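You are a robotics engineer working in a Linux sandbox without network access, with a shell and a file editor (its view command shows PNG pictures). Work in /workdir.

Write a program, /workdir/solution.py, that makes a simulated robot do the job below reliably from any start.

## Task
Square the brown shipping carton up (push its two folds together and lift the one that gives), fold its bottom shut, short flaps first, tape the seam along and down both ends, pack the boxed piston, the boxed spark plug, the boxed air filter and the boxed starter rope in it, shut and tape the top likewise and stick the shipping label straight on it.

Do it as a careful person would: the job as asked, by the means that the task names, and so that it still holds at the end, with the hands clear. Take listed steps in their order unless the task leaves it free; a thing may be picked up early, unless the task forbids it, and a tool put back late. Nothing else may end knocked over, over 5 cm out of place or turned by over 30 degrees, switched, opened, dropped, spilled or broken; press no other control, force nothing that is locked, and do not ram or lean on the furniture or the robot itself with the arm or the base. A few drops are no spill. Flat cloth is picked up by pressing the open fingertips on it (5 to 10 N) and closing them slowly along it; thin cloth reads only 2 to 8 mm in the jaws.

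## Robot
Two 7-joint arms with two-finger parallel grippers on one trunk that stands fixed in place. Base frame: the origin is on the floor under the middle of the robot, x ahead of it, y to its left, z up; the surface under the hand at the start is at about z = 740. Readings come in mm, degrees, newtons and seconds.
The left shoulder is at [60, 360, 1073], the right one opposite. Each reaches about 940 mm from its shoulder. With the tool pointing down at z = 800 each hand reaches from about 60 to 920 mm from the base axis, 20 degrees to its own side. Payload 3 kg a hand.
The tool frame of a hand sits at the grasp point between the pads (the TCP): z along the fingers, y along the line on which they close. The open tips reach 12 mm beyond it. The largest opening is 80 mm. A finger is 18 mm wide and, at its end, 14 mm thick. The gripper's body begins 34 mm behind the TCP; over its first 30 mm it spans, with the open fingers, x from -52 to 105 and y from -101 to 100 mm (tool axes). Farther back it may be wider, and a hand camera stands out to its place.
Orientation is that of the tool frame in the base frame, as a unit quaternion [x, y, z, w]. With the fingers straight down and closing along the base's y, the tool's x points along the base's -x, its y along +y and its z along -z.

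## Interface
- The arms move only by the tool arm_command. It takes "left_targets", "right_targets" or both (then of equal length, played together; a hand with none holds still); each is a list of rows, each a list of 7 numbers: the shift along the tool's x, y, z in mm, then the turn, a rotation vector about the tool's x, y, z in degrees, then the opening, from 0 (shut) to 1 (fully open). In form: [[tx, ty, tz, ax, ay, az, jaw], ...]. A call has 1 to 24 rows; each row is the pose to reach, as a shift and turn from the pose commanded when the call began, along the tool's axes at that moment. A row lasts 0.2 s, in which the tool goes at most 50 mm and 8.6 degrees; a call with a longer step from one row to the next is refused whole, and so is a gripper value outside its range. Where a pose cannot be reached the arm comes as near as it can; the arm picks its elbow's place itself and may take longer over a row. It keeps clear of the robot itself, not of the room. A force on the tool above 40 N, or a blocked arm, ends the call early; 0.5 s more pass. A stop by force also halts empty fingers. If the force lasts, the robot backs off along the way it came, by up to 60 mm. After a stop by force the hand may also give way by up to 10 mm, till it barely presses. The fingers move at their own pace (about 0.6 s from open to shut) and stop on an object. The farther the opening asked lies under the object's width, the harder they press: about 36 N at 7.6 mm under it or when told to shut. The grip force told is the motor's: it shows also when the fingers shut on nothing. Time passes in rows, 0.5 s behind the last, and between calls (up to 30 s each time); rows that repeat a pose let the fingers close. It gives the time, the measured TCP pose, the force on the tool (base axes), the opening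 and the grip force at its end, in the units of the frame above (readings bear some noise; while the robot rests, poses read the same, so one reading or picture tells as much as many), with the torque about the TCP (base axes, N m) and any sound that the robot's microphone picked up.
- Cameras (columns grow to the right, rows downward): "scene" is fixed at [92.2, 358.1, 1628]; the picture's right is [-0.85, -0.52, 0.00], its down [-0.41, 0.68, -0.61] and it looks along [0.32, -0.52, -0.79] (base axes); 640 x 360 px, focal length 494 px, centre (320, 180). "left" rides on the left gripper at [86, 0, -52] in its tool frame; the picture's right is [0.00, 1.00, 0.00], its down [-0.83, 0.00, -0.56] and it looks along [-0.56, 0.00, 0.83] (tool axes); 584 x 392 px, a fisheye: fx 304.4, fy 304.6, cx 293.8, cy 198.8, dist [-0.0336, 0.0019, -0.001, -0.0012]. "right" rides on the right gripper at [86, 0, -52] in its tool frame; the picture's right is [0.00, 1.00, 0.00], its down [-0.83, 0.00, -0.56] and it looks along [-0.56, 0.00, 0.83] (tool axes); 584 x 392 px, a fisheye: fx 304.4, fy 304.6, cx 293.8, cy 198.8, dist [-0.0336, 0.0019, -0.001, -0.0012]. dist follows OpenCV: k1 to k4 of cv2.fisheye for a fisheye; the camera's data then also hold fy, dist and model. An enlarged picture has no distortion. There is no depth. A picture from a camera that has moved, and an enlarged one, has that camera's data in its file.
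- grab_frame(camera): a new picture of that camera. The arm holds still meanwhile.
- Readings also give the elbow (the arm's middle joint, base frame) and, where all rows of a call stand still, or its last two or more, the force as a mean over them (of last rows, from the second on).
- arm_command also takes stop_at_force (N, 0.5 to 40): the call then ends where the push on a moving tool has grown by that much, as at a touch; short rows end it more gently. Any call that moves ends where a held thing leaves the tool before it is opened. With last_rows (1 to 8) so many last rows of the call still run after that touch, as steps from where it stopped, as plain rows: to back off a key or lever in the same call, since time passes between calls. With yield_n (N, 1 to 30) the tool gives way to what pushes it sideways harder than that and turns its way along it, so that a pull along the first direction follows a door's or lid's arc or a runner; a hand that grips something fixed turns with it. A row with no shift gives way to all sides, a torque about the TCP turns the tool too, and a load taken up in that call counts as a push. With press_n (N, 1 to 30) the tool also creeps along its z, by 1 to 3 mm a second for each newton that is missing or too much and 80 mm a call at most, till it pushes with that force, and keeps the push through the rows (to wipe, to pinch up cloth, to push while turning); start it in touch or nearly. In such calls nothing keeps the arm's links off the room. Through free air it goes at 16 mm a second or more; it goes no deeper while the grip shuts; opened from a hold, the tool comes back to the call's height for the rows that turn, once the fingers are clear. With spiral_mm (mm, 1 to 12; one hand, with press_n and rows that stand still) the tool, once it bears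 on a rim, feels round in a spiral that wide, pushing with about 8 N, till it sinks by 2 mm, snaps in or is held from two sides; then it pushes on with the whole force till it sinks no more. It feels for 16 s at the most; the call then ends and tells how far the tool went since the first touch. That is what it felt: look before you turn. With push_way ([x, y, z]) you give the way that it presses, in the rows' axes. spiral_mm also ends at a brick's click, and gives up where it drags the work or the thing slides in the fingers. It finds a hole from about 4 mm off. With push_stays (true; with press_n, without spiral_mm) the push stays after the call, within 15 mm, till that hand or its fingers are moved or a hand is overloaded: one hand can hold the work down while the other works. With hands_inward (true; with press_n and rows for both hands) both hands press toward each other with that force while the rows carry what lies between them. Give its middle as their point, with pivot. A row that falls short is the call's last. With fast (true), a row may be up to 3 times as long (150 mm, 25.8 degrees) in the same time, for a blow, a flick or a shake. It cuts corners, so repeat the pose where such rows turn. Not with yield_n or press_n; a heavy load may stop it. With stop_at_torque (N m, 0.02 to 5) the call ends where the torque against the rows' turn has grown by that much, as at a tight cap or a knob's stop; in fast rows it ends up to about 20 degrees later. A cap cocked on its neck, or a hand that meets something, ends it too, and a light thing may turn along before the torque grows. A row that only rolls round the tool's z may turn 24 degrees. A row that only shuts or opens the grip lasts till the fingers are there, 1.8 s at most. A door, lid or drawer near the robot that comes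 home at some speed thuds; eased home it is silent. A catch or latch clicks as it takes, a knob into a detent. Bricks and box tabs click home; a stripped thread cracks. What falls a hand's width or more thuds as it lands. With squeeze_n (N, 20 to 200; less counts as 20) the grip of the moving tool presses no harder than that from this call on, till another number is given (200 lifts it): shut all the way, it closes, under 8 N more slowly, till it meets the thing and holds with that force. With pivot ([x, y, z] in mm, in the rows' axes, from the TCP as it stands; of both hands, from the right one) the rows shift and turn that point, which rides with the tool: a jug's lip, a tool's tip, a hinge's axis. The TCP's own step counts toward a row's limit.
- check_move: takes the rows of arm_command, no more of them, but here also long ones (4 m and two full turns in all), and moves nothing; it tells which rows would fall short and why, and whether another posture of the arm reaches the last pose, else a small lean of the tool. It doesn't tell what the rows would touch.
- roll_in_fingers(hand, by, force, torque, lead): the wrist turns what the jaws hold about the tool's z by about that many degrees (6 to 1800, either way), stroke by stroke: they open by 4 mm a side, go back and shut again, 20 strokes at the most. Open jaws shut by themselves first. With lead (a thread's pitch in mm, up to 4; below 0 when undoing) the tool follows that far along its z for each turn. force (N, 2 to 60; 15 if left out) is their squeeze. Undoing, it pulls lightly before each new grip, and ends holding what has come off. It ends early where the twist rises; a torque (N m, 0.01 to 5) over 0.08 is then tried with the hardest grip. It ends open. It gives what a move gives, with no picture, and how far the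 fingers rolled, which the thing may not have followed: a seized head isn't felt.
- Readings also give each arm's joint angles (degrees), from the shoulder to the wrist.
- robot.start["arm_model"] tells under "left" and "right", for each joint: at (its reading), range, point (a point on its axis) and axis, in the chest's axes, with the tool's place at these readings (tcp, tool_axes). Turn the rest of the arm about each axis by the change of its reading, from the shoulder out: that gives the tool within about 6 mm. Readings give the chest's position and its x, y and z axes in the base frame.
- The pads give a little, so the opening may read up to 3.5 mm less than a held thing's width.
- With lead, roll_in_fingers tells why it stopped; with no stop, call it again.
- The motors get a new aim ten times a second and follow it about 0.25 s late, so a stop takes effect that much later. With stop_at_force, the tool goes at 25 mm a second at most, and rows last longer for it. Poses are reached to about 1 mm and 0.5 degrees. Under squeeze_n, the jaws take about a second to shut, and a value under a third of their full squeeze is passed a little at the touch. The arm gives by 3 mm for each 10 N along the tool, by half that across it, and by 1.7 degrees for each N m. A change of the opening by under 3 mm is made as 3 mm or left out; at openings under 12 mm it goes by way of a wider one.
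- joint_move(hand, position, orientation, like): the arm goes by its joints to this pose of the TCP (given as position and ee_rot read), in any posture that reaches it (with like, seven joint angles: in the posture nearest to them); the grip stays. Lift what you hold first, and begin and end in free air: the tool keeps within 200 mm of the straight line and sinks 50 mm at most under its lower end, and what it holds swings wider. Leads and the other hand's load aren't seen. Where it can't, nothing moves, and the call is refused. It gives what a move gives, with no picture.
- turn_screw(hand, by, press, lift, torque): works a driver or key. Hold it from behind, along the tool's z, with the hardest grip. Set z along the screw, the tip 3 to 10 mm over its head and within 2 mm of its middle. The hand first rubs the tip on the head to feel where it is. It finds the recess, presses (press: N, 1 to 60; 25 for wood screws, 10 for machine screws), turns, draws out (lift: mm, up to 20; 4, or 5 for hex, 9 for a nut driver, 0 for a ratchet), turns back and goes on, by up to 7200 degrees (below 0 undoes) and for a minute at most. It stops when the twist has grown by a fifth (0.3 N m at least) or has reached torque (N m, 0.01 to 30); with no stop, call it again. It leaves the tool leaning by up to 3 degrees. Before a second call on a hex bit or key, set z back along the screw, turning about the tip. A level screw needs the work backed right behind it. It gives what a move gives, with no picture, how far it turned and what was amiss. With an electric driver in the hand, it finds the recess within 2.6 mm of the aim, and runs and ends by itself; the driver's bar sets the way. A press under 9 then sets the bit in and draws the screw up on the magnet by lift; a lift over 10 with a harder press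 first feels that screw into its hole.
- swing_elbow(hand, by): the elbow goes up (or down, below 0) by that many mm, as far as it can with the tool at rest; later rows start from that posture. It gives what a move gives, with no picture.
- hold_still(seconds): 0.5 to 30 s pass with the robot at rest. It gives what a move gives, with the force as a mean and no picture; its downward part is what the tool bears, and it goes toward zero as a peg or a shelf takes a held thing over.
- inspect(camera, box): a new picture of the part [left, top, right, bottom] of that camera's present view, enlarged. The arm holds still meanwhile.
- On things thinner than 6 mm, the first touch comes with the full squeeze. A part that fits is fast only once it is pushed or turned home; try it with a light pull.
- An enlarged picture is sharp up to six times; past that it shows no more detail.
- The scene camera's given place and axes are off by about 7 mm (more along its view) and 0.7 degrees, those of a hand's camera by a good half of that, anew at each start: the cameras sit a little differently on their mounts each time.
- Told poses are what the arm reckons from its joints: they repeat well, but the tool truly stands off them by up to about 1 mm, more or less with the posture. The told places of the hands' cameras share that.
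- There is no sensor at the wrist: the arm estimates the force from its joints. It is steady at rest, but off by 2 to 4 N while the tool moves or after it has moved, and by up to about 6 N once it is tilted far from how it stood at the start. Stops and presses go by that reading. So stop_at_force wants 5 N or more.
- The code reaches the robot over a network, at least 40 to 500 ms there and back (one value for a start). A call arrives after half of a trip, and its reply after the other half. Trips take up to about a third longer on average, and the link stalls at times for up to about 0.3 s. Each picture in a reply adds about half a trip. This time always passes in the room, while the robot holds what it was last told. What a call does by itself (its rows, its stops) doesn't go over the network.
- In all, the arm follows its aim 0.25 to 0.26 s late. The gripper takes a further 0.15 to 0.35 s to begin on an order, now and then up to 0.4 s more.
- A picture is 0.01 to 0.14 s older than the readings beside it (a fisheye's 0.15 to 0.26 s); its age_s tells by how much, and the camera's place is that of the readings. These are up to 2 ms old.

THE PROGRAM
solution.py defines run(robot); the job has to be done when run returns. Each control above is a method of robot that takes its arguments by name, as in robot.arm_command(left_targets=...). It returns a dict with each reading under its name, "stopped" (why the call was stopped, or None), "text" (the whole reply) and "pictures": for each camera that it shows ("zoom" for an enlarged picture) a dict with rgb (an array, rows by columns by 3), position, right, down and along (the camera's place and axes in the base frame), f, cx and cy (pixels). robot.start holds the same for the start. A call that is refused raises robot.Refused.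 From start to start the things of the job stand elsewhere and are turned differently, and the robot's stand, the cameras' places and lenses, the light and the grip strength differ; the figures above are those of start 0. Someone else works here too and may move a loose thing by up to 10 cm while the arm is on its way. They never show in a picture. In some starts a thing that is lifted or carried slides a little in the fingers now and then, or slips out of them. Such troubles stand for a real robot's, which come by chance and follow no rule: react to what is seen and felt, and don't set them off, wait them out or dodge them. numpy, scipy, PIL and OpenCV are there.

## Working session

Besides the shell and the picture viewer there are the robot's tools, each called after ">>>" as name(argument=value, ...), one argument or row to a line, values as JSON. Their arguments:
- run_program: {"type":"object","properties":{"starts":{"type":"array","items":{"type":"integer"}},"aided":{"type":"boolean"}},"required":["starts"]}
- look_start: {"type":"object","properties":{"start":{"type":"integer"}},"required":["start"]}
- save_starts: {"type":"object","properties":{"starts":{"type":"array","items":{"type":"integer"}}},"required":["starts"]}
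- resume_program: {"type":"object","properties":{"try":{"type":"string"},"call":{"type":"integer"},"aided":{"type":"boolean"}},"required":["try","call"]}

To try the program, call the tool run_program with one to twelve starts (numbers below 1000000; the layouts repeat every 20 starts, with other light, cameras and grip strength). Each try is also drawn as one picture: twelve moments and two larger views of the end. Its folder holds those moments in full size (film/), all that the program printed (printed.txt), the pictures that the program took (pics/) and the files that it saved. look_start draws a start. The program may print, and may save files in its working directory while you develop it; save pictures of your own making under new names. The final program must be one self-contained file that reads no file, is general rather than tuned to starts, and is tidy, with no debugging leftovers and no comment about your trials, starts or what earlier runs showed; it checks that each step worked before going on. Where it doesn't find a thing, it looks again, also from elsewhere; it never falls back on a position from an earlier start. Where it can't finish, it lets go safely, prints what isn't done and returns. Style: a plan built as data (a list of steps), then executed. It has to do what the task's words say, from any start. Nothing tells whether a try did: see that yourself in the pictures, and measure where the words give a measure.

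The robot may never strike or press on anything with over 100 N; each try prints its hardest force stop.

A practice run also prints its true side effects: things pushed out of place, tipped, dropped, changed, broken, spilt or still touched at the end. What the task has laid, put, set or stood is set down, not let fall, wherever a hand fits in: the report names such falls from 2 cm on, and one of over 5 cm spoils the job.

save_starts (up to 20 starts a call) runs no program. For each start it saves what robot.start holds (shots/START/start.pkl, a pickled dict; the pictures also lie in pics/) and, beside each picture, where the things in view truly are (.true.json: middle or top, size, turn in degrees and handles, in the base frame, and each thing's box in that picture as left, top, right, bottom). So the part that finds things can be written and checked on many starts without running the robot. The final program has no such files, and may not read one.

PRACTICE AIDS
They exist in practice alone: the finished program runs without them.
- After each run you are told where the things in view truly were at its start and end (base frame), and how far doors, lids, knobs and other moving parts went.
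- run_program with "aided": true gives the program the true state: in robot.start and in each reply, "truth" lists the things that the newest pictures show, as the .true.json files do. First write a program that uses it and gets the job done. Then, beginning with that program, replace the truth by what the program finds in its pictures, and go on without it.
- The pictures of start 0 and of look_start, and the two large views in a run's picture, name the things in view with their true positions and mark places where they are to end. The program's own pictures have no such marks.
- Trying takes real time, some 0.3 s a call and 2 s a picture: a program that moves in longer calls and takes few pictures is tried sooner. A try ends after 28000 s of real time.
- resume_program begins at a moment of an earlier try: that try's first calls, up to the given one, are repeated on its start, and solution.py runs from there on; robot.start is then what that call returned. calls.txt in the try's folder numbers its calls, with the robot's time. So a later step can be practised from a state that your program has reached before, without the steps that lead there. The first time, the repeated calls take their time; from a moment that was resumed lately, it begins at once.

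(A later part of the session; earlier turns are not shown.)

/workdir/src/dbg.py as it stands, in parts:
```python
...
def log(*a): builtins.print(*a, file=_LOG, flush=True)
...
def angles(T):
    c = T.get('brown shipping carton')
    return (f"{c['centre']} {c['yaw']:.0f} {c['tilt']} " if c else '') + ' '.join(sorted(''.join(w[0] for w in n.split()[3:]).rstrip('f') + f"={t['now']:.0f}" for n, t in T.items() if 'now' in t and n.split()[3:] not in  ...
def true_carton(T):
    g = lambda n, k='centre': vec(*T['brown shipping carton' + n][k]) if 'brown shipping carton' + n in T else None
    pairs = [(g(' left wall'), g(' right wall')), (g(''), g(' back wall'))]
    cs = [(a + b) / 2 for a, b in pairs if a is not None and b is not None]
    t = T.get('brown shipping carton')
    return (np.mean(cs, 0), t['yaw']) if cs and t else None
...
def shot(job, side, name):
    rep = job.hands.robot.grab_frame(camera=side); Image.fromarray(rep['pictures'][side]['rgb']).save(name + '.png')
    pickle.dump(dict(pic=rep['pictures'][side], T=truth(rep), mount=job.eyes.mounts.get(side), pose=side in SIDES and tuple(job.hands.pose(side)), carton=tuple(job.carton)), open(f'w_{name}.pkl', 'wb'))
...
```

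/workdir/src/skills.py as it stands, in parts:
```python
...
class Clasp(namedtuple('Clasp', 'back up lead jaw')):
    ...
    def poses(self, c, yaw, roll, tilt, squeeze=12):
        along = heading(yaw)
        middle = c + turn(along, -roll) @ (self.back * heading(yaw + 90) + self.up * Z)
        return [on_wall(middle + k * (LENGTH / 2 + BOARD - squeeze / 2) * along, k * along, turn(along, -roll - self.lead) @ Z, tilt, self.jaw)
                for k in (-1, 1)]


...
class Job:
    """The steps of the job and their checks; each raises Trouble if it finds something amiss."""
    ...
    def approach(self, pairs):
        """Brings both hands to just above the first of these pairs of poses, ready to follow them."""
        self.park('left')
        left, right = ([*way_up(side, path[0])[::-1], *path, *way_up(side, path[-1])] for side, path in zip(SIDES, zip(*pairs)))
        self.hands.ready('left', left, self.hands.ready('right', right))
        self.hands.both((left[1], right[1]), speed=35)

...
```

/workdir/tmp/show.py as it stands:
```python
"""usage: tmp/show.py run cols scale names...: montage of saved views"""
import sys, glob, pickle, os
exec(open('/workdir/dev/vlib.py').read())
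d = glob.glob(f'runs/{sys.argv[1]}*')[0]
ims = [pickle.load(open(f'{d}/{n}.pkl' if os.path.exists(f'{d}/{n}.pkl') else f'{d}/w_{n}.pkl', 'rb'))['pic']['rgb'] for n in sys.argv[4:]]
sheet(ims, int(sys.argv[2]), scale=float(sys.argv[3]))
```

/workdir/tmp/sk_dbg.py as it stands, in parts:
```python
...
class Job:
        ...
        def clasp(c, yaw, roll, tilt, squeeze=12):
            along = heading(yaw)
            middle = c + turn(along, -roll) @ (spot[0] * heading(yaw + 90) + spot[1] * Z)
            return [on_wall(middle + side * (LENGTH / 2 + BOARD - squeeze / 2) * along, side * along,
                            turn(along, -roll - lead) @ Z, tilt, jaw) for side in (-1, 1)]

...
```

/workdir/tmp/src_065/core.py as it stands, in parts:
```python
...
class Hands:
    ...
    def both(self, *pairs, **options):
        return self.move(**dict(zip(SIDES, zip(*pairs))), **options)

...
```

```bash
cd /workdir; for s in 405 413 419 418; do echo $s; grep -v '^  \. ' runs/068_start$s/log.txt | awk '/== 9 /,/== 14 /' | grep -v ' jm ' | cut -c1-170; done
```

```text
405
== 9 turn the carton upright [442s] #215 real 496
   v23 shut_carton .21,.99 [ 461.8 -197.2] 249.8 err [ 0.3 -3.5] -1.2 skew -2 [89. 80. 43. 41.] |  -109 90 bb=90 fb=90 lb=90 lw=88 rb=90 rw=88 1s
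   STOP #228 stopped in row 9 (right hand): the force on the tool passed its limit at 40 N (the readings are from after the stop); the commanded pose is now the measured 
   @ ['turn_upright', 'transport', 'both', 'move', 'move']
PRINT Trying to turn the carton upright: stopped in row 9 (right hand): the force on the tool passed its limit at 40 N (the readings are from after the stop); the command
   @ ['check_standing', 'require']
PRINT Trying to turn the carton upright: the carton has not been turned.
   v24 shut_carton .22,.99 [ 479.7 -205.6] 243.4 err [ 0.9 -5.1] -0.6 skew 3 [89. 80. 43. 41.] |  -116 90 lw=88 rw=88 1s
   STOP #249 stopped in row 9 (right hand): the force on the tool passed its limit at 40 N (the readings are from after the stop); the commanded pose is now the measured 
   @ ['turn_upright', 'transport', 'both', 'move', 'move']
PRINT Trying to turn the carton upright: stopped in row 9 (right hand): the force on the tool passed its limit at 40 N (the readings are from after the stop); the command
   @ ['check_standing', 'require']
PRINT Trying to turn the carton upright: the carton has not been turned.
   v25 shut_carton .22,.98 [ 475.6 -202.3] 246.6 err [-0.1 -2.5] -1.4 skew -1 [89. 80. 43. 41.] |  -112 90 bb=90 fb=90 lb=90 lw=88 rb=90 rw=88 1s
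   v26 carton .31,1.00 [ 474.4 -201.2] 243.6 err [-0.6 -1. ] -0.4 skew 2 [] |  -116 90 lw=88 rw=88 0s
== 10 pack the piston [615s] #280 real 639
   v27 box piston .57,.94 [473.4 141.7] -24.6 err [ 0.4 -1.3] 0.4 1s
   v27 box starter rope .64,.90 [508.7 383.3] -6.1 err [1.7 0.3] -1.1 0s
   v27 box air filter .57,.91 [413.8 241.2] 66.0 err [-0.2  0.2] 1.0 0s
   v27 box spark plug .51,.82 [374.4 121.5] 88.7 err [-0.6 -0.5] 0.7 0s
   v28 box piston .76,.92 [474.7 142.3] -25.8 err [ 1.7 -0.7] -0.8 0s
   MOVED boxed piston [473. 143. 768.] [436.0, -182.0, 771.0] -27.0 0
   v29 carton .30,1.00 [ 474. -201.] 243.4 err [-0.3 -1. ] -0.6 skew 2 [] |  -116 90 lw=88 rw=88 0s
== 11 pack the spark plug [674s] #308 real 686
   v30 box spark plug .53,.84 [376.2 120.5] 88.3 err [ 1.2 -1.5] 0.3 0s
   v30 box starter rope .53,.24 NONE  0s
   v30 box air filter .61,.94 [414.9 240.3] 65.0 err [ 0.9 -0.7] -0.0 0s
   v31 box spark plug .64,.88 [374.5 123.7] 88.0 err [-0.5  1.7] -0.0 0s
   MOVED boxed spark plug [375. 122. 753.] [503.0, -215.0, 757.0] 153.0 0
   v32 carton .32,1.00 [ 474.1 -201.9] 243.8 err [-0.1 -1.9] -0.2 skew 2 [] |  -116 90 lw=88 rw=88 0s
== 12 pack the air filter [728s] #336 real 732
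   v33 box air filter .64,.97 [413.5 239.6] 65.0 err [-0.5 -1.4] -0.0 0s
   v33 box starter rope .62,.76 [509.1 382.7] -6.6 err [ 2.1 -0.3] -1.6 0s
   v34 box air filter .69,1.00 [414.7 242.4] 65.1 err [0.7 1.4] 0.1 0s
   MOVED boxed air filter [414. 241. 757.] [508.0, -215.0, 787.0] -26.0 0
   v35 carton .30,.97 [ 474.3 -201.9] 242.9 err [ 0.  -1.9] -1.1 skew 2 [] |  -116 90 lw=88 rw=88 0s
== 13 pack the starter rope [785s] #364 real 791
   v36 box starter rope .65,.87 [506.9 382.1] -5.4 err [-0.1 -0.9] -0.4 0s
   v37 box starter rope .73,.93 [509.3 382.6] -5.8 err [ 2.3 -0.4] -0.8 0s
   MOVED boxed starter rope [507. 383. 755.] [439.0, -183.0, 816.0] -117.0 4
   v38 carton .30,.96 [ 473.4 -200.9] 243.4 err [-0.8 -0.9] -0.6 skew 1 [] |  -116 90 lw=88 rw=88 0s
== 14 fold the first short top flap [840s] #392 real 844
413
== 9 turn the carton upright [458s] #196 real 525
   v22 shut_carton .22,.96 [ 504.  -189.5] 240.8 err [-0.8 -1.5] -1.2 skew -0 [75. 91. 43. 42.] |  -118 90 bb=90 fb=90 lb=90 lw=88 rb=90 rw=88 1s
   v23 carton .28,1.00 [ 513.9 -190.3] 236.2 err [-0.6 -0.8] -0.8 skew 1 [] |  -123 90 lw=88 rw=88 0s
== 10 pack the piston [519s] #218 real 583
   v24 box piston .54,.92 [519.  247.8] 28.9 err [-0.  -0.2] -1.1 0s
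   v24 box starter rope .59,.84 [500.9 122.2] 17.2 err [-1.1  0.2] -1.8 0s
   v24 box air filter .57,.89 [641.2 287.9] 42.5 err [ 1.2 -1.1] -1.5 0s
   v24 box spark plug .46,.81 [624.1 141.8] 63.6 err [-0.9 -0.2] -1.4 1s
   v25 box piston .76,.96 [523.  246.6] 30.1 err [ 4.  -1.4] 0.1 0s
   STOP #232 stopped in row 6 (left hand): the held thing left the tool; the commanded pose is now the measured one
   @ ['pack', 'grasp', 'go', 'move', 'move']
PRINT Trying to pack the piston: stopped in row 6 (left hand): the held thing left the tool; the commanded pose is now the measured one.
   v26 carton .29,1.00 [ 514.3 -190.2] 236.5 err [-0.2 -0.7] -0.5 skew 1 [] |  -123 90 lw=88 rw=88 0s
   @ ['check_packed', 'require']
PRINT Trying to pack the piston: the piston is not in the carton.
   v27 carton .29,1.00 [ 513.9 -189.7] 236.2 err [-0.6 -0.2] -0.8 skew 1 [] |  -123 90 lw=88 rw=88 0s
   v28 box piston .72,1.00 [514.  255.3] 27.8 err [ 0.  -0.7] -0.2 0s
   v28 box starter rope .58,.82 [501.2 122.3] 17.0 err [-0.8  0.3] -2.0 0s
   v28 box air filter .59,.89 [641.1 287.7] 42.4 err [ 1.1 -1.3] -1.6 0s
   v28 box spark plug .46,.79 [624.4 141.5] 62.6 err [-0.6 -0.5] -2.4 0s
   v29 box piston .66,1.00 [519.3 252.9] 28.4 err [ 5.3 -3.1] 0.4 0s
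   MOVED boxed piston [514. 256. 766.] [476.0, -165.0, 769.0] -124.0 90
   v30 carton .29,1.00 [ 514. -190.] 236.5 err [-0.5 -0.5] -0.5 skew 0 [] |  -123 90 lw=88 rw=88 0s
== 11 pack the spark plug [648s] #273 real 686
   v31 box spark plug .50,.84 [625.  141.5] 64.8 err [ 0.  -0.5] -0.2 0s
   v31 box starter rope .63,.83 [500.5 121.5] 19.8 err [-1.5 -0.5] 0.8 0s
   v31 box air filter .62,.80 [641.  288.7] 43.8 err [ 1.  -0.3] -0.2 0s
   MOVED boxed spark plug [625. 142. 753.] [613.0, 117.0, 753.0] -114.0 0
   v32 box spark plug .46,.79 [612.6 115.5] 65.6 err [-0.4 -1.5] -0.4 0s
   v32 box spark plug .21,.61/.46,.79 [612.7 115.5] 65.5 err [-0.3 -1.5] -0.5 1s
   v32 box starter rope .57,.85 [501.3 122. ] 18.6 err [-0.7 -0. ] -0.4 0s
   v32 box air filter .59,.87 [640.1 289.6] 44.0 err [0.1 0.6] 0.0 0s
   @ ['pack', 'best_grip', 'require']
PRINT Trying to pack the spark plug: there is no room for the hand.
   v33 carton .29,1.00 [ 513.8 -190.1] 236.6 err [-0.7 -0.6] -0.4 skew 0 [] |  -123 90 lw=88 rw=88 0s
   @ ['check_packed', 'require']
PRINT Trying to pack the spark plug: the spark plug is not in the carton.
   v34 carton .30,1.00 [ 514.2 -189.8] 236.4 err [-0.3 -0.3] -0.6 skew 1 [] |  -123 90 lw=88 rw=88 0s
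   v35 box spark plug .50,.82 [613.5 116.4] 65.6 err [ 0.5 -0.6] -0.4 0s
   v35 box starter rope .62,.88 [500.9 121.8] 19.1 err [-1.1 -0.2] 0.1 0s
   v35 box air filter .61,.85 [640.6 289.4] 43.6 err [0.6 0.4] -0.4 0s
   MOVED boxed spark plug [613. 117. 753.] [596.0, 86.0, 753.0] -115.0 0
   v36 box spark plug .49,.81 [596.5  85.6] 65.8 err [ 0.5 -0.4] 0.8 0s
   v36 box starter rope .58,.85 [501.6 121.6] 19.3 err [-0.4 -0.4] 0.3 0s
   v36 box air filter .60,.86 [640.9 289.6] 44.0 err [0.9 0.6] 0.0 0s
   v37 box spark plug .67,.95 [598.   82.4] 65.5 err [ 2.  -3.6] 0.5 1s
   MOVED boxed spark plug [596.  86. 753.] [543.0, -209.0, 757.0] 146.0 0
   v38 carton .31,1.00 [ 514.  -190.4] 236.6 err [-0.5 -0.9] -0.4 skew 1 [] |  -123 90 lw=88 rw=88 0s
== 12 pack the air filter [777s] #329 real 794
   v39 box air filter .64,.88 [639.9 287.8] 46.4 err [-0.1 -1.2] 2.4 0s
   v39 box starter rope .49,.69 [501.8 122.5] 16.8 err [-0.2  0.5] -2.2 0s
   v40 box air filter .71,.97 [640.9 284.9] 43.4 err [ 0.9 -4.1] -0.6 0s
   STOP #343 stopped in row 3 (left hand): the held thing left the tool; the commanded pose is now the measured one
   @ ['pack', 'grasp', 'go', 'move', 'move']
PRINT Trying to pack the air filter: stopped in row 3 (left hand): the held thing left the tool; the commanded pose is now the measured one.
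   MOVED boxed air filter [640. 289. 757.] [650.0, 281.0, 757.0] -130.0 0
   v41 carton .30,1.00 [ 514.4 -190.4] 236.5 err [-0.1 -0.9] -0.5 skew 1 [] |  -123 90 lw=88 rw=88 0s
   @ ['check_packed', 'require']
PRINT Trying to pack the air filter: the air filter is not in the carton.
   v42 carton .29,1.00 [ 513.9 -190.5] 236.5 err [-0.6 -1. ] -0.5 skew 1 [] |  -123 90 lw=88 rw=88 0s
   v43 box air filter .62,.84 [650.1 279.1] 52.8 err [ 0.1 -1.9] 2.8 0s
   v43 box starter rope .49,.69 [501.8 122.4] 16.9 err [-0.2  0.4] -2.1 0s
   v44 box air filter .64,.93 [648.4 284.7] 49.2 err [-1.6  3.7] -0.8 0s
   MOVED boxed air filter [650. 281. 757.] [543.0, -213.0, 787.0] -34.0 0
   v45 carton .29,.96 [ 514.8 -190.6] 236.0 err [ 0.3 -1.1] -1.0 skew 2 [] |  -123 90 lw=88 rw=88 0s
== 13 pack the starter rope [898s] #384 real 901
   v46 box starter rope .63,.92 [502.6 121.5] 18.3 err [ 0.6 -0.5] -0.7 0s
   v47 box starter rope .61,.87 [503.  125.4] 18.5 err [1.  3.4] -0.5 0s
   MOVED boxed starter rope [502. 122. 755.] [481.0, -168.0, 814.0] 56.0 7
   v48 carton .28,.94 [ 513.9 -190.5] 236.3 err [-0.6 -1. ] -0.7 skew 1 [] |  -123 90 lw=88 rw=88 0s
== 14 fold the first short top flap [959s] #412 real 951
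419
== 9 turn the carton upright [795s] #384 real 959
   v35 shut_carton .22,1.00 [ 498.1 -196.3] 242.8 err [ 0.1 -2.1] -1.2 skew -1 [80. 80. 46. 56.] |  -116 90 bb=90 fb=90 lb=90 lw=88 rb=90 rw=88 1s
   v36 carton .30,1.00 [ 516.1 -190.4] 237.2 err [ 0.4 -1.4] 0.2 skew 0 [] |  -123 90 lw=88 rw=88 0s
== 10 pack the piston [850s] #406 real 1006
   v37 box piston .56,.87 [498.  126.8] -28.5 err [ 2.  -2.2] 3.5 0s
   v37 box spark plug .43,.86 [448.7 312. ] -65.9 err [ 0.7 -1. ] -1.9 0s
   v37 box starter rope .61,.91 [578.7 134.7] -85.7 err [-0.3 -0.3] -0.7 0s
   v37 box air filter .57,.98 [546.7 306.3] -69.2 err [-0.3 -2.7] 1.8 0s
   v38 box piston .66,.97 [495.6 125.6] -32.3 err [-0.4 -3.4] -0.3 0s
   MOVED boxed piston [496. 129. 768.] [479.0, -167.0, 771.0] 146.0 0
   v39 carton .30,1.00 [ 515.9 -190.7] 236.9 err [ 0.2 -1.4] -0.1 skew 1 [] |  -123 90 lw=88 rw=88 0s
== 11 pack the spark plug [908s] #433 real 1053
   v40 box spark plug .47,.68 [447.4 312.1] -64.4 err [-0.6 -0.9] -0.4 0s
   v40 box starter rope .39,.28 NONE  0s
   v40 box air filter .62,.93 [546.9 307.8] -73.2 err [-0.1 -1.2] -2.2 0s
   v41 box spark plug .58,.83 [447.3 313.8] -64.6 err [-0.7  0.8] -0.6 0s
   MOVED boxed spark plug [448. 313. 753.] [543.0, -209.0, 757.0] -33.0 0
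   v42 carton .29,1.00 [ 516.1 -191.3] 236.9 err [ 0.3 -2. ] -0.1 skew 1 [] |  -123 90 lw=88 rw=88 0s
== 12 pack the air filter [963s] #461 real 1098
   v43 box air filter .61,.90 [547.3 307.7] -71.3 err [ 0.3 -1.3] -0.3 0s
   v43 box starter rope .54,.80 [579.3 135.2] -83.3 err [0.3 0.2] 1.7 0s
   v44 box air filter .57,.95 [546.3 309.6] -71.0 err [-0.7  0.6] 0.0 0s
   REFUSED joint_move it found no way there; nothing moved
   REFUSED joint_move it found no way there; nothing moved
   @ ['pack', 'ready']
PRINT Trying to pack the air filter: the left arm finds no way there.
   v45 carton .30,1.00 [ 515.8 -190.4] 236.7 err [ 0.  -1.1] -0.3 skew 0 [] |  -123 90 lw=88 rw=88 0s
   @ ['check_packed', 'require']
PRINT Trying to pack the air filter: the air filter is not in the carton.
   v46 carton .31,1.00 [ 516.1 -191.2] 237.1 err [ 0.3 -2. ] 0.1 skew 0 [] |  -123 90 lw=88 rw=88 0s
   v47 box air filter .63,.91 [547.9 307.8] -71.6 err [-0.1 -1.2] -0.6 0s
   v47 box starter rope .54,.77 [579.2 135.5] -83.4 err [0.2 0.5] 1.6 0s
   v48 box air filter .57,.95 [547.2 309.4] -71.2 err [-0.8  0.4] -0.2 0s
   MOVED boxed air filter [548. 309. 757.] [546.0, -211.0, 787.0] 147.0 0
   v49 carton .29,.97 [ 515.9 -190.6] 236.5 err [ 0.2 -1.4] -0.5 skew 1 [] |  -123 90 lw=88 rw=88 0s
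== 13 pack the starter rope [1081s] #521 real 1201
   v50 box starter rope .64,.88 [579.9 134.7] -84.3 err [ 0.9 -0.3] 0.7 0s
   MOVED boxed starter rope [579. 135. 755.] [543.0, 112.0, 755.0] -177.0 0
   v51 box starter rope .62,.82 [543.2 111. ] -86.9 err [ 0.2 -1. ] 0.1 0s
   v52 box starter rope .64,.90 [543.7 109.5] -86.7 err [ 0.7 -2.5] 0.3 0s
   MOVED boxed starter rope [543. 112. 755.] [480.0, -172.0, 816.0] -123.0 4
   v53 carton .29,.95 [ 515.1 -191.4] 237.0 err [-0.7 -2.2] 0.0 skew 1 [] |  -123 90 lw=88 rw=88 0s
== 14 fold the first short top flap [1159s] #558 real 1273
418
== 9 turn the carton upright [433s] #210 real 488
   v23 shut_carton .26,.89 [ 508.4 -184.9] 243.2 err [-0.6  0.1] 0.2 skew -1 [80. 91. 44. 44.] |  -117 90 bb=90 fb=90 lb=90 lw=88 rb=90 rw=88 1s
   STOP #223 stopped in row 9 (right hand): the force on the tool passed its limit at 40 N (the readings are from after the stop); the commanded pose is now the measured 
   @ ['turn_upright', 'transport', 'both', 'move', 'move']
PRINT Trying to turn the carton upright: stopped in row 9 (right hand): the force on the tool passed its limit at 40 N (the readings are from after the stop); the command
   @ ['check_standing', 'require']
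PRINT Trying to turn the carton upright: the carton has not been turned.
   v24 shut_carton .28,.99 [ 517.7 -188.1] 236.3 err [ 0.2 -1.1] -0.7 skew 3 [80. 91. 44. 44.] |  -123 90 lw=88 rw=88 1s
   v25 carton .09,.92 NONE  0s
   v25 carton .09,.92 NONE  0s
   v26 carton .23,1.00 [ 516.1 -188.8] 240.2 err [0.6 0.7] 0.2 skew -1 [] |  -120 90 bb=90 fb=90 lb=90 lw=88 rb=90 rw=88 0s
== 10 pack the piston [552s] #258 real 590
   v27 box piston .57,.87 [510.4  46.7] -37.2 err [ 0.4 -1.3] 3.8 0s
   v27 box starter rope .55,.83 [633.7 107.6] -39.7 err [-2.3 -0.4] -0.7 0s
   v27 box air filter .28,.00 NONE  0s
   v27 box spark plug .33,.83 [431.5 206.9] 66.3 err [-0.5 -2.1] 0.3 0s
   v28 box piston .50,.94 [512.6  47.1] -40.7 err [ 2.6 -0.9] 0.3 0s
   STOP #271 stopped in row 1 (left hand): the held thing left the tool; the commanded pose is now the measured one
   @ ['pack', 'grasp', 'go', 'move', 'move']
PRINT Trying to pack the piston: stopped in row 1 (left hand): the held thing left the tool; the commanded pose is now the measured one.
   MOVED boxed piston [510.  48. 768.] [514.0, 61.0, 768.0] 42.0 0
   v29 carton .08,.92 NONE  0s
   v29 carton .08,.92 NONE  0s
   v30 carton .22,1.00 [ 515.5 -189. ] 240.2 err [-0.   0.5] 0.2 skew -1 [] |  -120 90 bb=90 fb=90 lb=90 lw=88 rb=90 rw=88 0s
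   @ ['check_packed', 'require']
PRINT Trying to pack the piston: the piston is not in the carton.
   v31 carton .09,.92 NONE  0s
   v31 carton .09,.92 NONE  0s
   v32 carton .23,1.00 [ 515.8 -188.8] 240.1 err [0.3 0.7] 0.1 skew -1 [] |  -120 90 bb=90 fb=90 lb=90 lw=88 rb=90 rw=88 0s
   v33 box piston .59,.91 [514.1  62. ] -51.5 err [0.1 1. ] -3.5 0s
   v33 box starter rope .56,.81 [633.8 108.1] -39.8 err [-2.2  0.1] -0.8 0s
   v33 box air filter .20,.00 NONE  1s
   v33 box spark plug .34,.79 [430.3 205.9] 65.2 err [-1.7 -3.1] -0.8 0s
   v34 box piston .51,.77 [511.3  59.6] -48.5 err [-2.7 -1.4] -0.5 0s
   STOP #306 stopped in row 3 (left hand): the force on the tool passed its limit at 47 N (the readings are from after the stop); the commanded pose is now the measured o
   @ ['pack', 'go', 'move', 'move']
PRINT Trying to pack the piston: stopped in row 3 (left hand): the force on the tool passed its limit at 47 N (the readings are from after the stop); the commanded pose i
   v35 carton .09,.92 NONE  0s
   v35 carton .09,.92 NONE  1s
   v36 carton .22,1.00 [ 516.2 -189.8] 240.7 err [-0.8  0.4] 0.7 skew -1 [] |  -120 90 bb=90 fb=90 lb=90 lw=88 rb=90 rw=88 0s
   @ ['check_packed', 'require']
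PRINT Trying to pack the piston: the piston is not in the carton.
   v37 carton .08,.92 NONE  0s
   v37 carton .08,.92 NONE  1s
   v38 carton .22,1.00 [ 516.7 -189.6] 240.4 err [-0.3  0.6] 0.4 skew -1 [] |  -120 90 bb=90 fb=90 lb=90 lw=88 rb=90 rw=88 0s
   v39 box piston .53,.84 [513.4  63. ] -51.4 err [-0.6  1. ] -2.4 0s
   v39 box starter rope .55,.82 [633.9 108.3] -40.0 err [-2.1  0.3] -1.0 0s
   v39 box air filter .24,.00 NONE  0s
   v39 box spark plug .35,.78 [430.6 206.3] 64.9 err [-1.4 -2.7] -1.1 0s
   v40 box piston .50,.78 [511.1  60.7] -49.2 err [-2.9 -1.3] -0.2 1s
   STOP #348 stopped in row 4 (left hand): the force on the tool passed its limit at 51 N (the readings are from after the stop); the commanded pose is now the measured o
   @ ['pack', 'go', 'move', 'move']
PRINT Trying to pack the piston: stopped in row 4 (left hand): the force on the tool passed its limit at 51 N (the readings are from after the stop); the commanded pose i
   v41 carton .09,.92 NONE  0s
   v41 carton .08,.92 NONE  0s
   v42 carton .22,1.00 [ 517.4 -189.9] 240.3 err [-0.1  0.6] 0.3 skew -1 [] |  -120 90 bb=90 fb=90 lb=90 lw=88 rb=90 rw=88 0s
   @ ['check_packed', 'require']
PRINT Trying to pack the piston: the piston is not in the carton.
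PRINT GAVE UP pack the piston
```

```bash
cd /workdir; for s in 405 418 413 419; do echo $s; awk '/== 9 /,/== 10 /' runs/068_start$s/log.txt | grep -E 'transport|STOP|jm' | cut -c1-260 | head -12; done; grep -E '^ *(22[5-9])' runs/068_start405/calls.txt | cut -c1-300
```

```text
405
   jm right [ -5. -32.  -2. 141.  -1.  71. -77.]
  . #224 transport+6 | l z857 d[ 1.  -1.1  1. ] F[2.5 0.3 0.6] w36.3 | r z856 d[0.7 0.3 0.3] F[ 1.6  0.5 -0.1] w35.7 | ql [-2,36,38,117,48,34,-122] | qr [30,-1,-42,161,79,47,-153]
  . #225 transport+8 | l z858 d[4.4 5.1 1.4] F[ 4.8 14.1 -1. ] w36.8 | r z856 d[-0.6 -5.9  0.3] F[ -2.6 -14.3   0.3] w36.1 | ql [0,37,39,116,48,33,-121] | qr [31,-1,-40,161,83,45,-153]
   STOP #228 stopped in row 9 (right hand): the force on the tool passed its limit at 40 N (the readings are from after the stop); the commanded pose is now the measured one
  . #228 transport+11 | l z829 d[0. 0. 0.] F[ 1.7  1.2 -0.1] w36.3 | r z828 d[0. 0. 0.] F[ 0.5  0.3 -0.8] w35.9 | ql [6,46,27,105,61,51,43] | qr [22,16,-38,158,96,71,12]
  . #229 transport+13 | l z782 d[0. 0. 0.] F[1.4 0.2 0. ] w36.3 | r z783 d[0. 0. 0.] F[ 0.1 -0.5 -0.1] w35.7 | ql [7,52,26,102,61,50,40] | qr [20,27,-34,154,101,76,6]
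   @ ['turn_upright', 'transport', 'both', 'move', 'move']
   jm right [-10. -32.   1. 141.   1.  71. -72.]
  . #245 transport+6 | l z856 d[ 0.1 -0.3  0. ] F[ 1.9  1.3 -0.8] w36.3 | r z856 d[ 0.7 -0.7 -0.4] F[ 2.6  0.7 -1.2] w35.7 | ql [19,37,14,105,54,50,-126] | qr [28,-2,-40,162,86,44,-154]
  . #246 transport+8 | l z857 d[3.6 4.5 0.8] F[7.1 8.5 0.2] w36.8 | r z856 d[-1.6 -2.8  0.4] F[-2.5 -7.2 -1.3] w36.0 | ql [22,37,14,105,56,49,-125] | qr [30,-1,-38,162,89,43,-153]
   STOP #249 stopped in row 9 (right hand): the force on the tool passed its limit at 40 N (the readings are from after the stop); the commanded pose is now the measured one
  . #249 transport+11 | l z827 d[0. 0. 0.] F[1.6 0.5 1. ] w36.3 | r z828 d[0. 0. 0.] F[ 0.6 -0.3 -2.2] w35.7 | ql [20,42,11,104,72,60,40] | qr [21,15,-37,158,96,70,12]
418
   jm right [-15. -32.   9. 141.   5.  71. -72.]
  . #219 transport+6 | l z856 d[-1.  -0.1 -0.3] F[ 0.4 -0.3 -1.4] w36.4 | r z857 d[-0.   0.6  0.5] F[ 0.5  0.2 -3.3] w36.1 | ql [14,40,16,101,49,53,-125] | qr [13,1,-20,159,90,44,-152]
  . #220 transport+8 | l z856 d[ 3.   6.6 -0.2] F[ 2.9 11.3 -1. ] w36.7 | r z856 d[-1.2 -5.3  0. ] F[ -4.9 -12.8  -2.1] w36.4 | ql [15,40,17,101,49,51,-124] | qr [15,2,-18,157,94,42,-151]
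   STOP #223 stopped in row 9 (right hand): the force on the tool passed its limit at 40 N (the readings are from after the stop); the commanded pose is now the measured one
  . #223 transport+11 | l z830 d[0. 0. 0.] F[ 0.1 -1.4 -2. ] w36.4 | r z829 d[0. 0. 0.] F[-1.6  1.3 -0.5] w36.1 | ql [21,51,6,87,63,70,46] | qr [7,13,-18,157,105,63,13]
  . #224 transport+13 | l z775 d[ 0.2  0.5 -0.1] F[-1.7 -1.2 -1.8] w36.4 | r z775 d[ 0.   0.6 -0.1] F[-0.4 -0.3 -1. ] w36.1 | ql [21,58,7,83,63,69,43] | qr [6,25,-16,153,110,68,6]
   @ ['turn_upright', 'transport', 'both', 'move', 'move']
   jm left [  2. -33.   6. 142.   4.  71.   6.]
   jm right [-22. -28.  -1. 138.  -1.  70. -22.]
   jm right [-19. -33.  14. 141.   8.  71. -66.]
  . #242 transport+6 | l z856 d[-0.3  0.1  0.1] F[ 1.  -1.9 -1.4] w36.4 | r z856 d[-1.   0.3  0.2] F[-0.4 -0.6 -0.3] w35.8 | ql [14,46,17,89,41,60,-123] | qr [12,-1,-16,161,100,40,-154]
  . #243 transport+8 | l z856 d[4.6 4.1 0.4] F[ 7.6  5.2 -2.1] w36.4 | r z856 d[-2.6 -2.8  0.1] F[-5.4 -6.5 -0.4] w36.1 | ql [15,46,18,90,42,58,-122] | qr [14,1,-14,159,103,39,-153]
413
   jm right [-16. -32.  10. 141.   6.  71. -70.]
  . #205 transport+6 | l z856 d[-0.1  1.1 -0.3] F[-0.2  1.9  2.5] w36.2 | r z857 d[-0.   0.1  0.6] F[-2.4  2.1  0.3] w36.5 | ql [10,42,22,99,43,52,-122] | qr [15,0,-21,161,94,42,-153]
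  . #206 transport+8 | l z856 d[ 4.2  6.7 -0.1] F[ 4.7 12.9  2.3] w36.4 | r z856 d[-2.  -4.2  0.1] F[-6.4 -9.   0.3] w36.5 | ql [11,42,23,99,43,51,-121] | qr [17,1,-20,160,97,41,-152]
  . #209 transport+11 | l z826 d[5.4 6.3 4.1] F[ 3.6  8.9 13.9] w36.2 | r z823 d[-2.5 -3.8  0.9] F[-6.  -5.2  6.9] w36.5 | ql [16,52,12,87,58,68,47] | qr [12,15,-22,157,106,64,12]
  . #210 transport+16 | l z815 d[5.  6.3 3.9] F[ 3.   8.9 12.3] w36.2 | r z812 d[-2.6 -3.8  1.4] F[-5.4 -8.4  6.2] w36.4 | ql [16,53,12,87,58,67,46] | qr [11,17,-22,156,107,66,11]
  . #211 transport+17 | l z811 d[-0.4  1.4 -0.4] F[-0.8 -1.1  2. ] w36.2 | r z811 d[-0.3  0.2  0.1] F[-0.2  4.8  0.2] w36.5 | ql [15,54,12,86,57,68,46] | qr [10,17,-24,157,104,67,10]
   jm left [  2. -33.   6. 142.   4.  71.   6.]
   jm right [ 16.   6.   1.  88.   8. 113.  18.]
419
   jm right [-16. -32.   8. 141.   5.  71. -73.]
  . #393 transport+6 | l z857 d[-0.5 -0.4  1. ] F[-0.2 -1.7  1. ] w35.9 | r z857 d[0.1 0.5 0.6] F[-0.5 -0.1  2.9] w35.5 | ql [13,40,19,102,48,51,-124] | qr [14,0,-23,160,89,44,-153]
  . #394 transport+8 | l z857 d[3.5 6.1 0.8] F[5.5 9.5 0.8] w36.3 | r z856 d[-1.3 -4.9 -0.1] F[ -7.7 -11.6  -0.3] w35.9 | ql [14,40,20,102,48,49,-123] | qr [16,1,-21,159,93,42,-152]
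  . #397 transport+11 | l z826 d[5.6 6.3 4.4] F[6.6 9.  7.8] w35.9 | r z823 d[-2.  -3.3  1.3] F[ -5.6 -10.    6. ] w35.5 | ql [19,51,9,87,61,69,46] | qr [9,14,-19,157,106,63,12]
  . #398 transport+16 | l z816 d[5.8 6.2 4.8] F[ 9.4  8.2 10.5] w35.9 | r z813 d[-2.  -3.2  1.5] F[ -5.9 -10.8   6.2] w35.5 | ql [19,53,9,86,61,68,45] | qr [11,17,-22,156,107,66,11]
  . #399 transport+17 | l z812 d[-0.3  0.2  0.8] F[ 1.  -2.3  1.5] w35.9 | r z811 d[ 0.4  0.4 -0. ] F[-0.8  0.8  0.7] w35.5 | ql [18,53,8,86,60,70,45] | qr [10,17,-23,157,104,66,10]
   jm left [  2. -33.   6. 142.   4.  71.   6.]
   jm right [ 16.   6.   1.  88.   8. 113.  18.]
225 465.9 s arm_command
226 471.3 s arm_command
227 476.7 s arm_command
228 479.3 s arm_command
229 482.1 s arm_command
```

```bash
cd /workdir; cat src/mk; ls runs/068_start405 | head -30 | tr '\n' ' '; ls runs/068_start405/film; cat > tmp/x_turn.py <<'E'
def transport(self, clasp, stages):
    hands = self.hands
    pairs = [clasp.poses(*stage) for stage in stages]
    wide, free = clasp.poses(*stages[0], -36), clasp.poses(*stages[-1], -36)
    self.approach([wide, *pairs, free])
    hands.both(wide, speed=15)
    hands.both(pairs[0], speed=4)
    for i, pair in enumerate(pairs[1:-1]):
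        try: hands.both(pair, speed=14, spin=5)
        finally:
            shot(self, 'scene', f't{i}'); T = hands.robot.T; log('   stage', stages[i + 1][0], stages[i + 1][2], true_carton(T), angles(T))
    raise SystemExit
Job.transport = transport
E
src/mk 068_start405 9 -l 10 -x tmp/x_turn.py
```

```text
#!/usr/bin/env python3
"""src/mk [-f] [try first_step] [-l last_step] [-x extra.py]: builds solution.py (-f: final, without the development part)"""
import sys, os, pickle, base64, glob, py_compile
os.chdir('/workdir'); a = sys.argv[1:]
def opt(flag):
    if flag in a: i = a.index(flag); v = a[i + 1]; del a[i:i + 2]; return v
last, extra = opt('-l'), opt('-x')
s = '\n\n\n'.join(open(f'src/{f}.py').read().strip('\n') for f in ('core', 'view', 'find', 'skills', 'plan')) + '\n'
if '-f' not in a:
    state, first, call = '', 0, 0
    if a:
        d = glob.glob(f'runs/{a[0]}*')[0]; first = int(a[1]); call, st = pickle.load(open(f'{d}/s{first:02d}.pkl', 'rb')); state = base64.b64encode(pickle.dumps(st)).decode()
        print('resume', os.path.basename(d), call)
    s += '\n' + open('dev/model.py').read() + f'\nSTATE, FIRST, LAST, CALL0 = {state!r}, {first}, {int(last) + 1 if last else None}, {call}\n' + open('src/dbg.py').read()
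    if extra: s += '\n' + open(extra).read()
open('solution.py', 'w').write(s); py_compile.compile('solution.py', doraise=True); print('ok', s.count('\n'), 'lines')
calls.txt film film.png hold_shut19.png hold_shut45.png log.txt pics printed.txt roll_tape19.png roll_tape45.png s00.pkl s01.pkl s02.pkl s03.pkl s04.pkl s05.pkl s06.pkl s07.pkl s08.pkl s09.pkl s10.pkl s11.pkl s12.pkl s13.pkl s14.pkl s15.pkl s16.pkl s17.pkl s18.pkl s19.pkl 00_0s.png
01_40s.png
02_90s.png
03_130s.png
04_191s.png
05_269s.png
06_418s.png
07_578s.png
08_757s.png
09_886s.png
10_1047s.png
11_1199s.png
resume 068_start405 215
ok 1747 lines
```

>>> resume_program(
  try="068_start405",
  call=215,
  aided=true,
)

```text
start 405: the program ran to its end; ended at 484 s after 28 calls; force stops 0; side effects: parcel right is still touched; parcel left is still touched; picture: runs/069_start405/film.png
truly, at the start (base frame, mm): brown shipping carton middle [390.0, -67.0, 742.0], turned -90.0 degrees; boxed piston middle [473.0, 143.0, 768.0], turned -25.0 degrees; brown shipping carton inside top [345.0, -67.0, 828.0], turned -90.0 degrees; boxed spark plug middle [376.0, 122.0, 753.0], turned 89.0 degrees; boxed air filter middle [414.0, 241.0, 757.0], turned -115.0 degrees; boxed starter rope middle [507.0, 383.0, 755.0], turned -95.0 degrees; shipping label middle [657.0, 142.0, 815.0], turned -54.0 degrees; brown shipping carton front top flap middle [484.0, -67.0, 742.0], turned to 0.0 degrees (shut 90.0, open 0.0); brown shipping carton left top flap middle [480.0, -32.0, 749.0], turned to 0.0 degrees (shut 90.0, open 0.0); brown shipping carton back top flap middle [483.0, -237.0, 752.0], turned to 0.0 degrees (shut 90.0, open 0.0); label feeder middle [678.0, 157.0, 777.0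], turned -54.0 degrees; carton leaflet middle [785.0, -230.0, 873.0], turned -96.0 degrees; brown shipping carton right top flap middle [479.0, -272.0, 745.0], turned to -0.0 degrees (shut 90.0, open 0.0); brown shipping carton left wall middle [390.0, -32.0, 749.0], turned to 2.0 degrees (shut 90.0, open 0.0); brown shipping carton back wall middle [389.0, -237.0, 752.0], turned to 178.0 degrees (shut 90.0, open 0.0); brown shipping carton right wall middle [389.0, -272.0, 745.0], turned to 2.0 degrees (shut 90.0, open 0.0)
truly, at the end (base frame, mm): brown shipping carton middle [557.0, -237.0, 792.0], turned -117.0 degrees; boxed piston middle [473.0, 143.0, 768.0], turned -25.0 degrees; boxed spark plug middle [375.0, 122.0, 753.0], turned 88.0 degrees; boxed air filter middle [414.0, 241.0, 757.0], turned -115.0 degrees; shipping label middle [657.0, 142.0, 815.0], turned -54.0 degrees; brown shipping carton right wall middle [423.0, -309.0, 792.0], turned to 87.7 degrees (shut 90.0, open 0.0); brown shipping carton left wall middle [533.0, -92.0, 792.0], turned to 87.8 degrees (shut 90.0, open 0.0); brown shipping carton left top flap middle [533.0, -92.0, 882.0], turned to 0.0 degrees (shut 90.0, open 0.0); brown shipping carton right top flap middle [423.0, -309.0, 882.0], turned to 0.0 degrees (shut 90.0, open 0.0); brown shipping carton left bottom flap middle [515.0, -131.0, 746.0], turned to 89.9 degrees (shut 90.0, open 0.0); brown shipping carton back bottom flap middle [438.0, -184.0, 742.0], turned to 90.0 degrees (shut 90.0, open 0.0); brown shipping carton back wall middle [399.0, -164.0, 792.0], turned to 92.3 degrees (shut 90.0, open 0.0); brown shipping carton front bottom flap middle [519.0, -217.0, 742.0], turned to 90.2 degrees (shut 90.0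, open 0.0); brown shipping carton back top flap middle [400.0, -165.0, 886.0], turned to 0.9 degrees (shut 90.0, open 0.0); red tape gun middle [495.0, -458.0, 769.0], turned 1.0 degrees; brown shipping carton front top flap middle [556.0, -237.0, 886.0], turned to 1.0 degrees (shut 90.0, open 0.0)
truly, parts that move: brown shipping carton front top flap turns from 90 (shut) to 0 (open) degrees: 0 at the start, -3 to 5.7 on the way, 1 at the end; brown shipping carton left top flap turns from 90 (shut) to 0 (open) degrees: 0 at the start, 0 to 0 on the way, 0 at the end; brown shipping carton back top flap turns from 90 (shut) to 0 (open) degrees: 0 at the start, -2.7 to 5.3 on the way, 0.9 at the end; brown shipping carton right top flap turns from 90 (shut) to 0 (open) degrees: -0 at the start, -0 to -0 on the way, 0 at the end; brown shipping carton left wall turns from 90 (shut) to 0 (open) degrees: 2 at the start, 2 to 135 on the way, 87.8 at the end; brown shipping carton back wall turns from 90 (shut) to 0 (open) degrees: 178 at the start, 45 to 178 on the way, 92.3 at the end; brown shipping carton right wall turns from 90 (shut) to 0 (open) degrees: 2 at the start, 2 to 135 on the way, 87.7 at the end; brown shipping carton right bottom flap turns from 90 (shut) to 0 (open) degrees: -0 at the start, -0 to 157.4 on the way, 89.9 at the end
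```

```bash
cd /workdir; grep -E 'stage|transport' runs/069*/log.txt | cut -c1-250; python tmp/show.py 069 3 0.8 t0 t2 t3 t4 t5 t6 t7 t8 
```

```text
  . #9 transport+5 | l z857 d[ 1.7 -0.9  0.5] F[2.1 1.3 0. ] w36.3 | r z856 d[ 0.7 -0.3 -0.1] F[ 1.7  0.3 -0.1] w35.7 | ql [-2,36,38,117,48,35,-122] | qr [30,-1,-42,162,80,46,-153]
  . #10 transport+6 | l z858 d[4.8 4.9 1.4] F[ 4.9 15.1 -0.2] w36.8 | r z856 d[-1.  -5.6  0. ] F[ -1.7 -11.9  -0.6] w36.1 | ql [0,37,38,116,47,34,-120] | qr [32,-1,-40,161,84,45,-153]
  . #11 transport+8 | l z897 d[5.1 5.3 0.8] F[ 5.6 14.  -2.6] w36.6 | r z896 d[-0.4 -5.2  0. ] F[ -3.3 -12.9   0.7] w36.1 | ql [-1,32,40,117,47,37,-117] | qr [30,-12,-39,164,72,40,-142]
   stage [ 461.9 -196.3  916. ] 0 (array([ 462.2, -195.5,  916.2]), -109.0) [381.0, -164.0, 916.0] -109 90 bb=90 fb=90 lb=90 lw=88 rb=90 rw=88
  . #13 transport+8 | l z910 d[5.4 5.3 0.8] F[ 5.4 13.6 -1.2] w36.6 | r z910 d[-0.7 -4.9  0.5] F[ -3.  -11.7  -1.3] w36.1 | ql [-5,37,41,110,47,45,-121] | qr [29,-13,-42,164,79,46,-147]
   stage [ 474.1 -200.   931. ] 0 (array([ 475. , -199. ,  931.2]), -113.0) [396.0, -163.0, 931.0] -113 90 bb=90 fb=90 lb=90 lw=88 rb=90 rw=88
  . #15 transport+8 | l z911 d[5.9 4.1 1.6] F[ 7.4 10.9 -0.3] w36.4 | r z909 d[-0.9 -5.6 -0.3] F[ -5.2 -11.6  -1.1] w35.9 | ql [-5,44,38,102,46,66,-97] | qr [26,1,-48,158,73,74,-126]
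   stage [ 474.1 -200.   931. ] 30 (array([ 475.5, -199.8,  932.5]), -113.0) [407.0, -168.0, 976.0] -113 120 bb=90 fb=90 lb=90 lw=88 rb=90 rw=88
  . #17 transport+8 | l z918 d[5.7 4.9 0.6] F[ 8.8 10.8 -1.1] w36.1 | r z917 d[-1.3 -5.1 -0.8] F[-4.1 -9.3 -3.7] w35.5 | ql [-7,48,38,101,55,75,-74] | qr [24,12,-50,156,77,95,-106]
   stage [ 474.1 -200.   931. ] 60 (array([ 475.2, -199.2,  932. ]), -114.0) [436.0, -181.0, 1007.0] -114 150 bb=90 fb=90 lb=90 lw=88 rb=90 rw=88
  . #19 transport+8 | l z931 d[ 5.9  5.2 -0.3] F[ 7.5 10.1 -3.1] w36.1 | r z930 d[-0.4 -4.6 -1.2] F[ -5.5 -11.1  -2.2] w35.7 | ql [-9,46,38,108,67,74,-51] | qr [21,12,-50,160,84,100,-79]
   stage [ 474.1 -200.   931. ] 90 (array([ 476.2, -199.5,  932.5]), -115.0) [476.0, -200.0, 1019.0] -115 178 bb=90 fb=90 lb=90 lw=88 rb=90 rw=88
  . #21 transport+8 | l z938 d[ 5.1  5.  -0.2] F[ 8.3 12.1 -1.7] w36.1 | r z938 d[-1.5 -4.8 -0.2] F[ -6.1 -11.5   0.4] w35.9 | ql [-8,41,38,112,76,67,-24] | qr [22,3,-50,164,90,90,-46]
   stage [ 474.1 -200.   931. ] 120 (array([ 490. , -206. ,  923.5]), -116.0) [530.0, -225.0, 998.0] -116 149 bb=90 fb=90 lb=90 lw=88 rb=90 rw=88
  . #23 transport+8 | l z946 d[5.5 5.3 0. ] F[ 6.8 11.2 -1.2] w36.3 | r z945 d[-0.8 -4.9 -0.2] F[-4.6 -9.7 -0.8] w36.0 | ql [-5,34,36,114,77,58,10] | qr [23,-14,-48,168,89,66,-9]
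   stage [ 474.1 -200.   931. ] 150 (array([ 485.2, -203.8,  917.2]), -116.0) [554.0, -235.0, 960.0] -116 119 bb=90 fb=90 lb=90 lw=88 rb=90 rw=88
  . #25 transport+8 | l z952 d[5.7 5.5 1.2] F[ 6.7 12.   0. ] w36.4 | r z950 d[-1.3 -4.3 -0.1] F[ -2.5 -13.   -0.6] w35.9 | ql [2,31,30,109,63,59,51] | qr [21,-18,-40,165,76,55,35]
   stage [ 474.1 -200.   931. ] 180 (array([ 478. , -199.5,  914.2]), -117.0) [557.0, -236.0, 913.0] -117 89 bb=90 fb=90 lb=90 lw=88 rb=90 rw=88
  . #27 transport+8 | l z826 d[5.8 4.9 3.9] F[ 5.9 13.9  7.9] w36.4 | r z824 d[-1.2 -4.9  1.6] F[ -4.  -11.1   4.7] w35.5 | ql [6,46,27,105,61,51,43] | qr [25,17,-40,158,97,72,12]
   stage [ 474.1 -200.   802. ] 180 (array([ 478. , -200.5,  792. ]), -117.0) [557.0, -237.0, 792.0] -117 90 bb=90 fb=90 lb=90 lw=88 rb=90 rw=88
```

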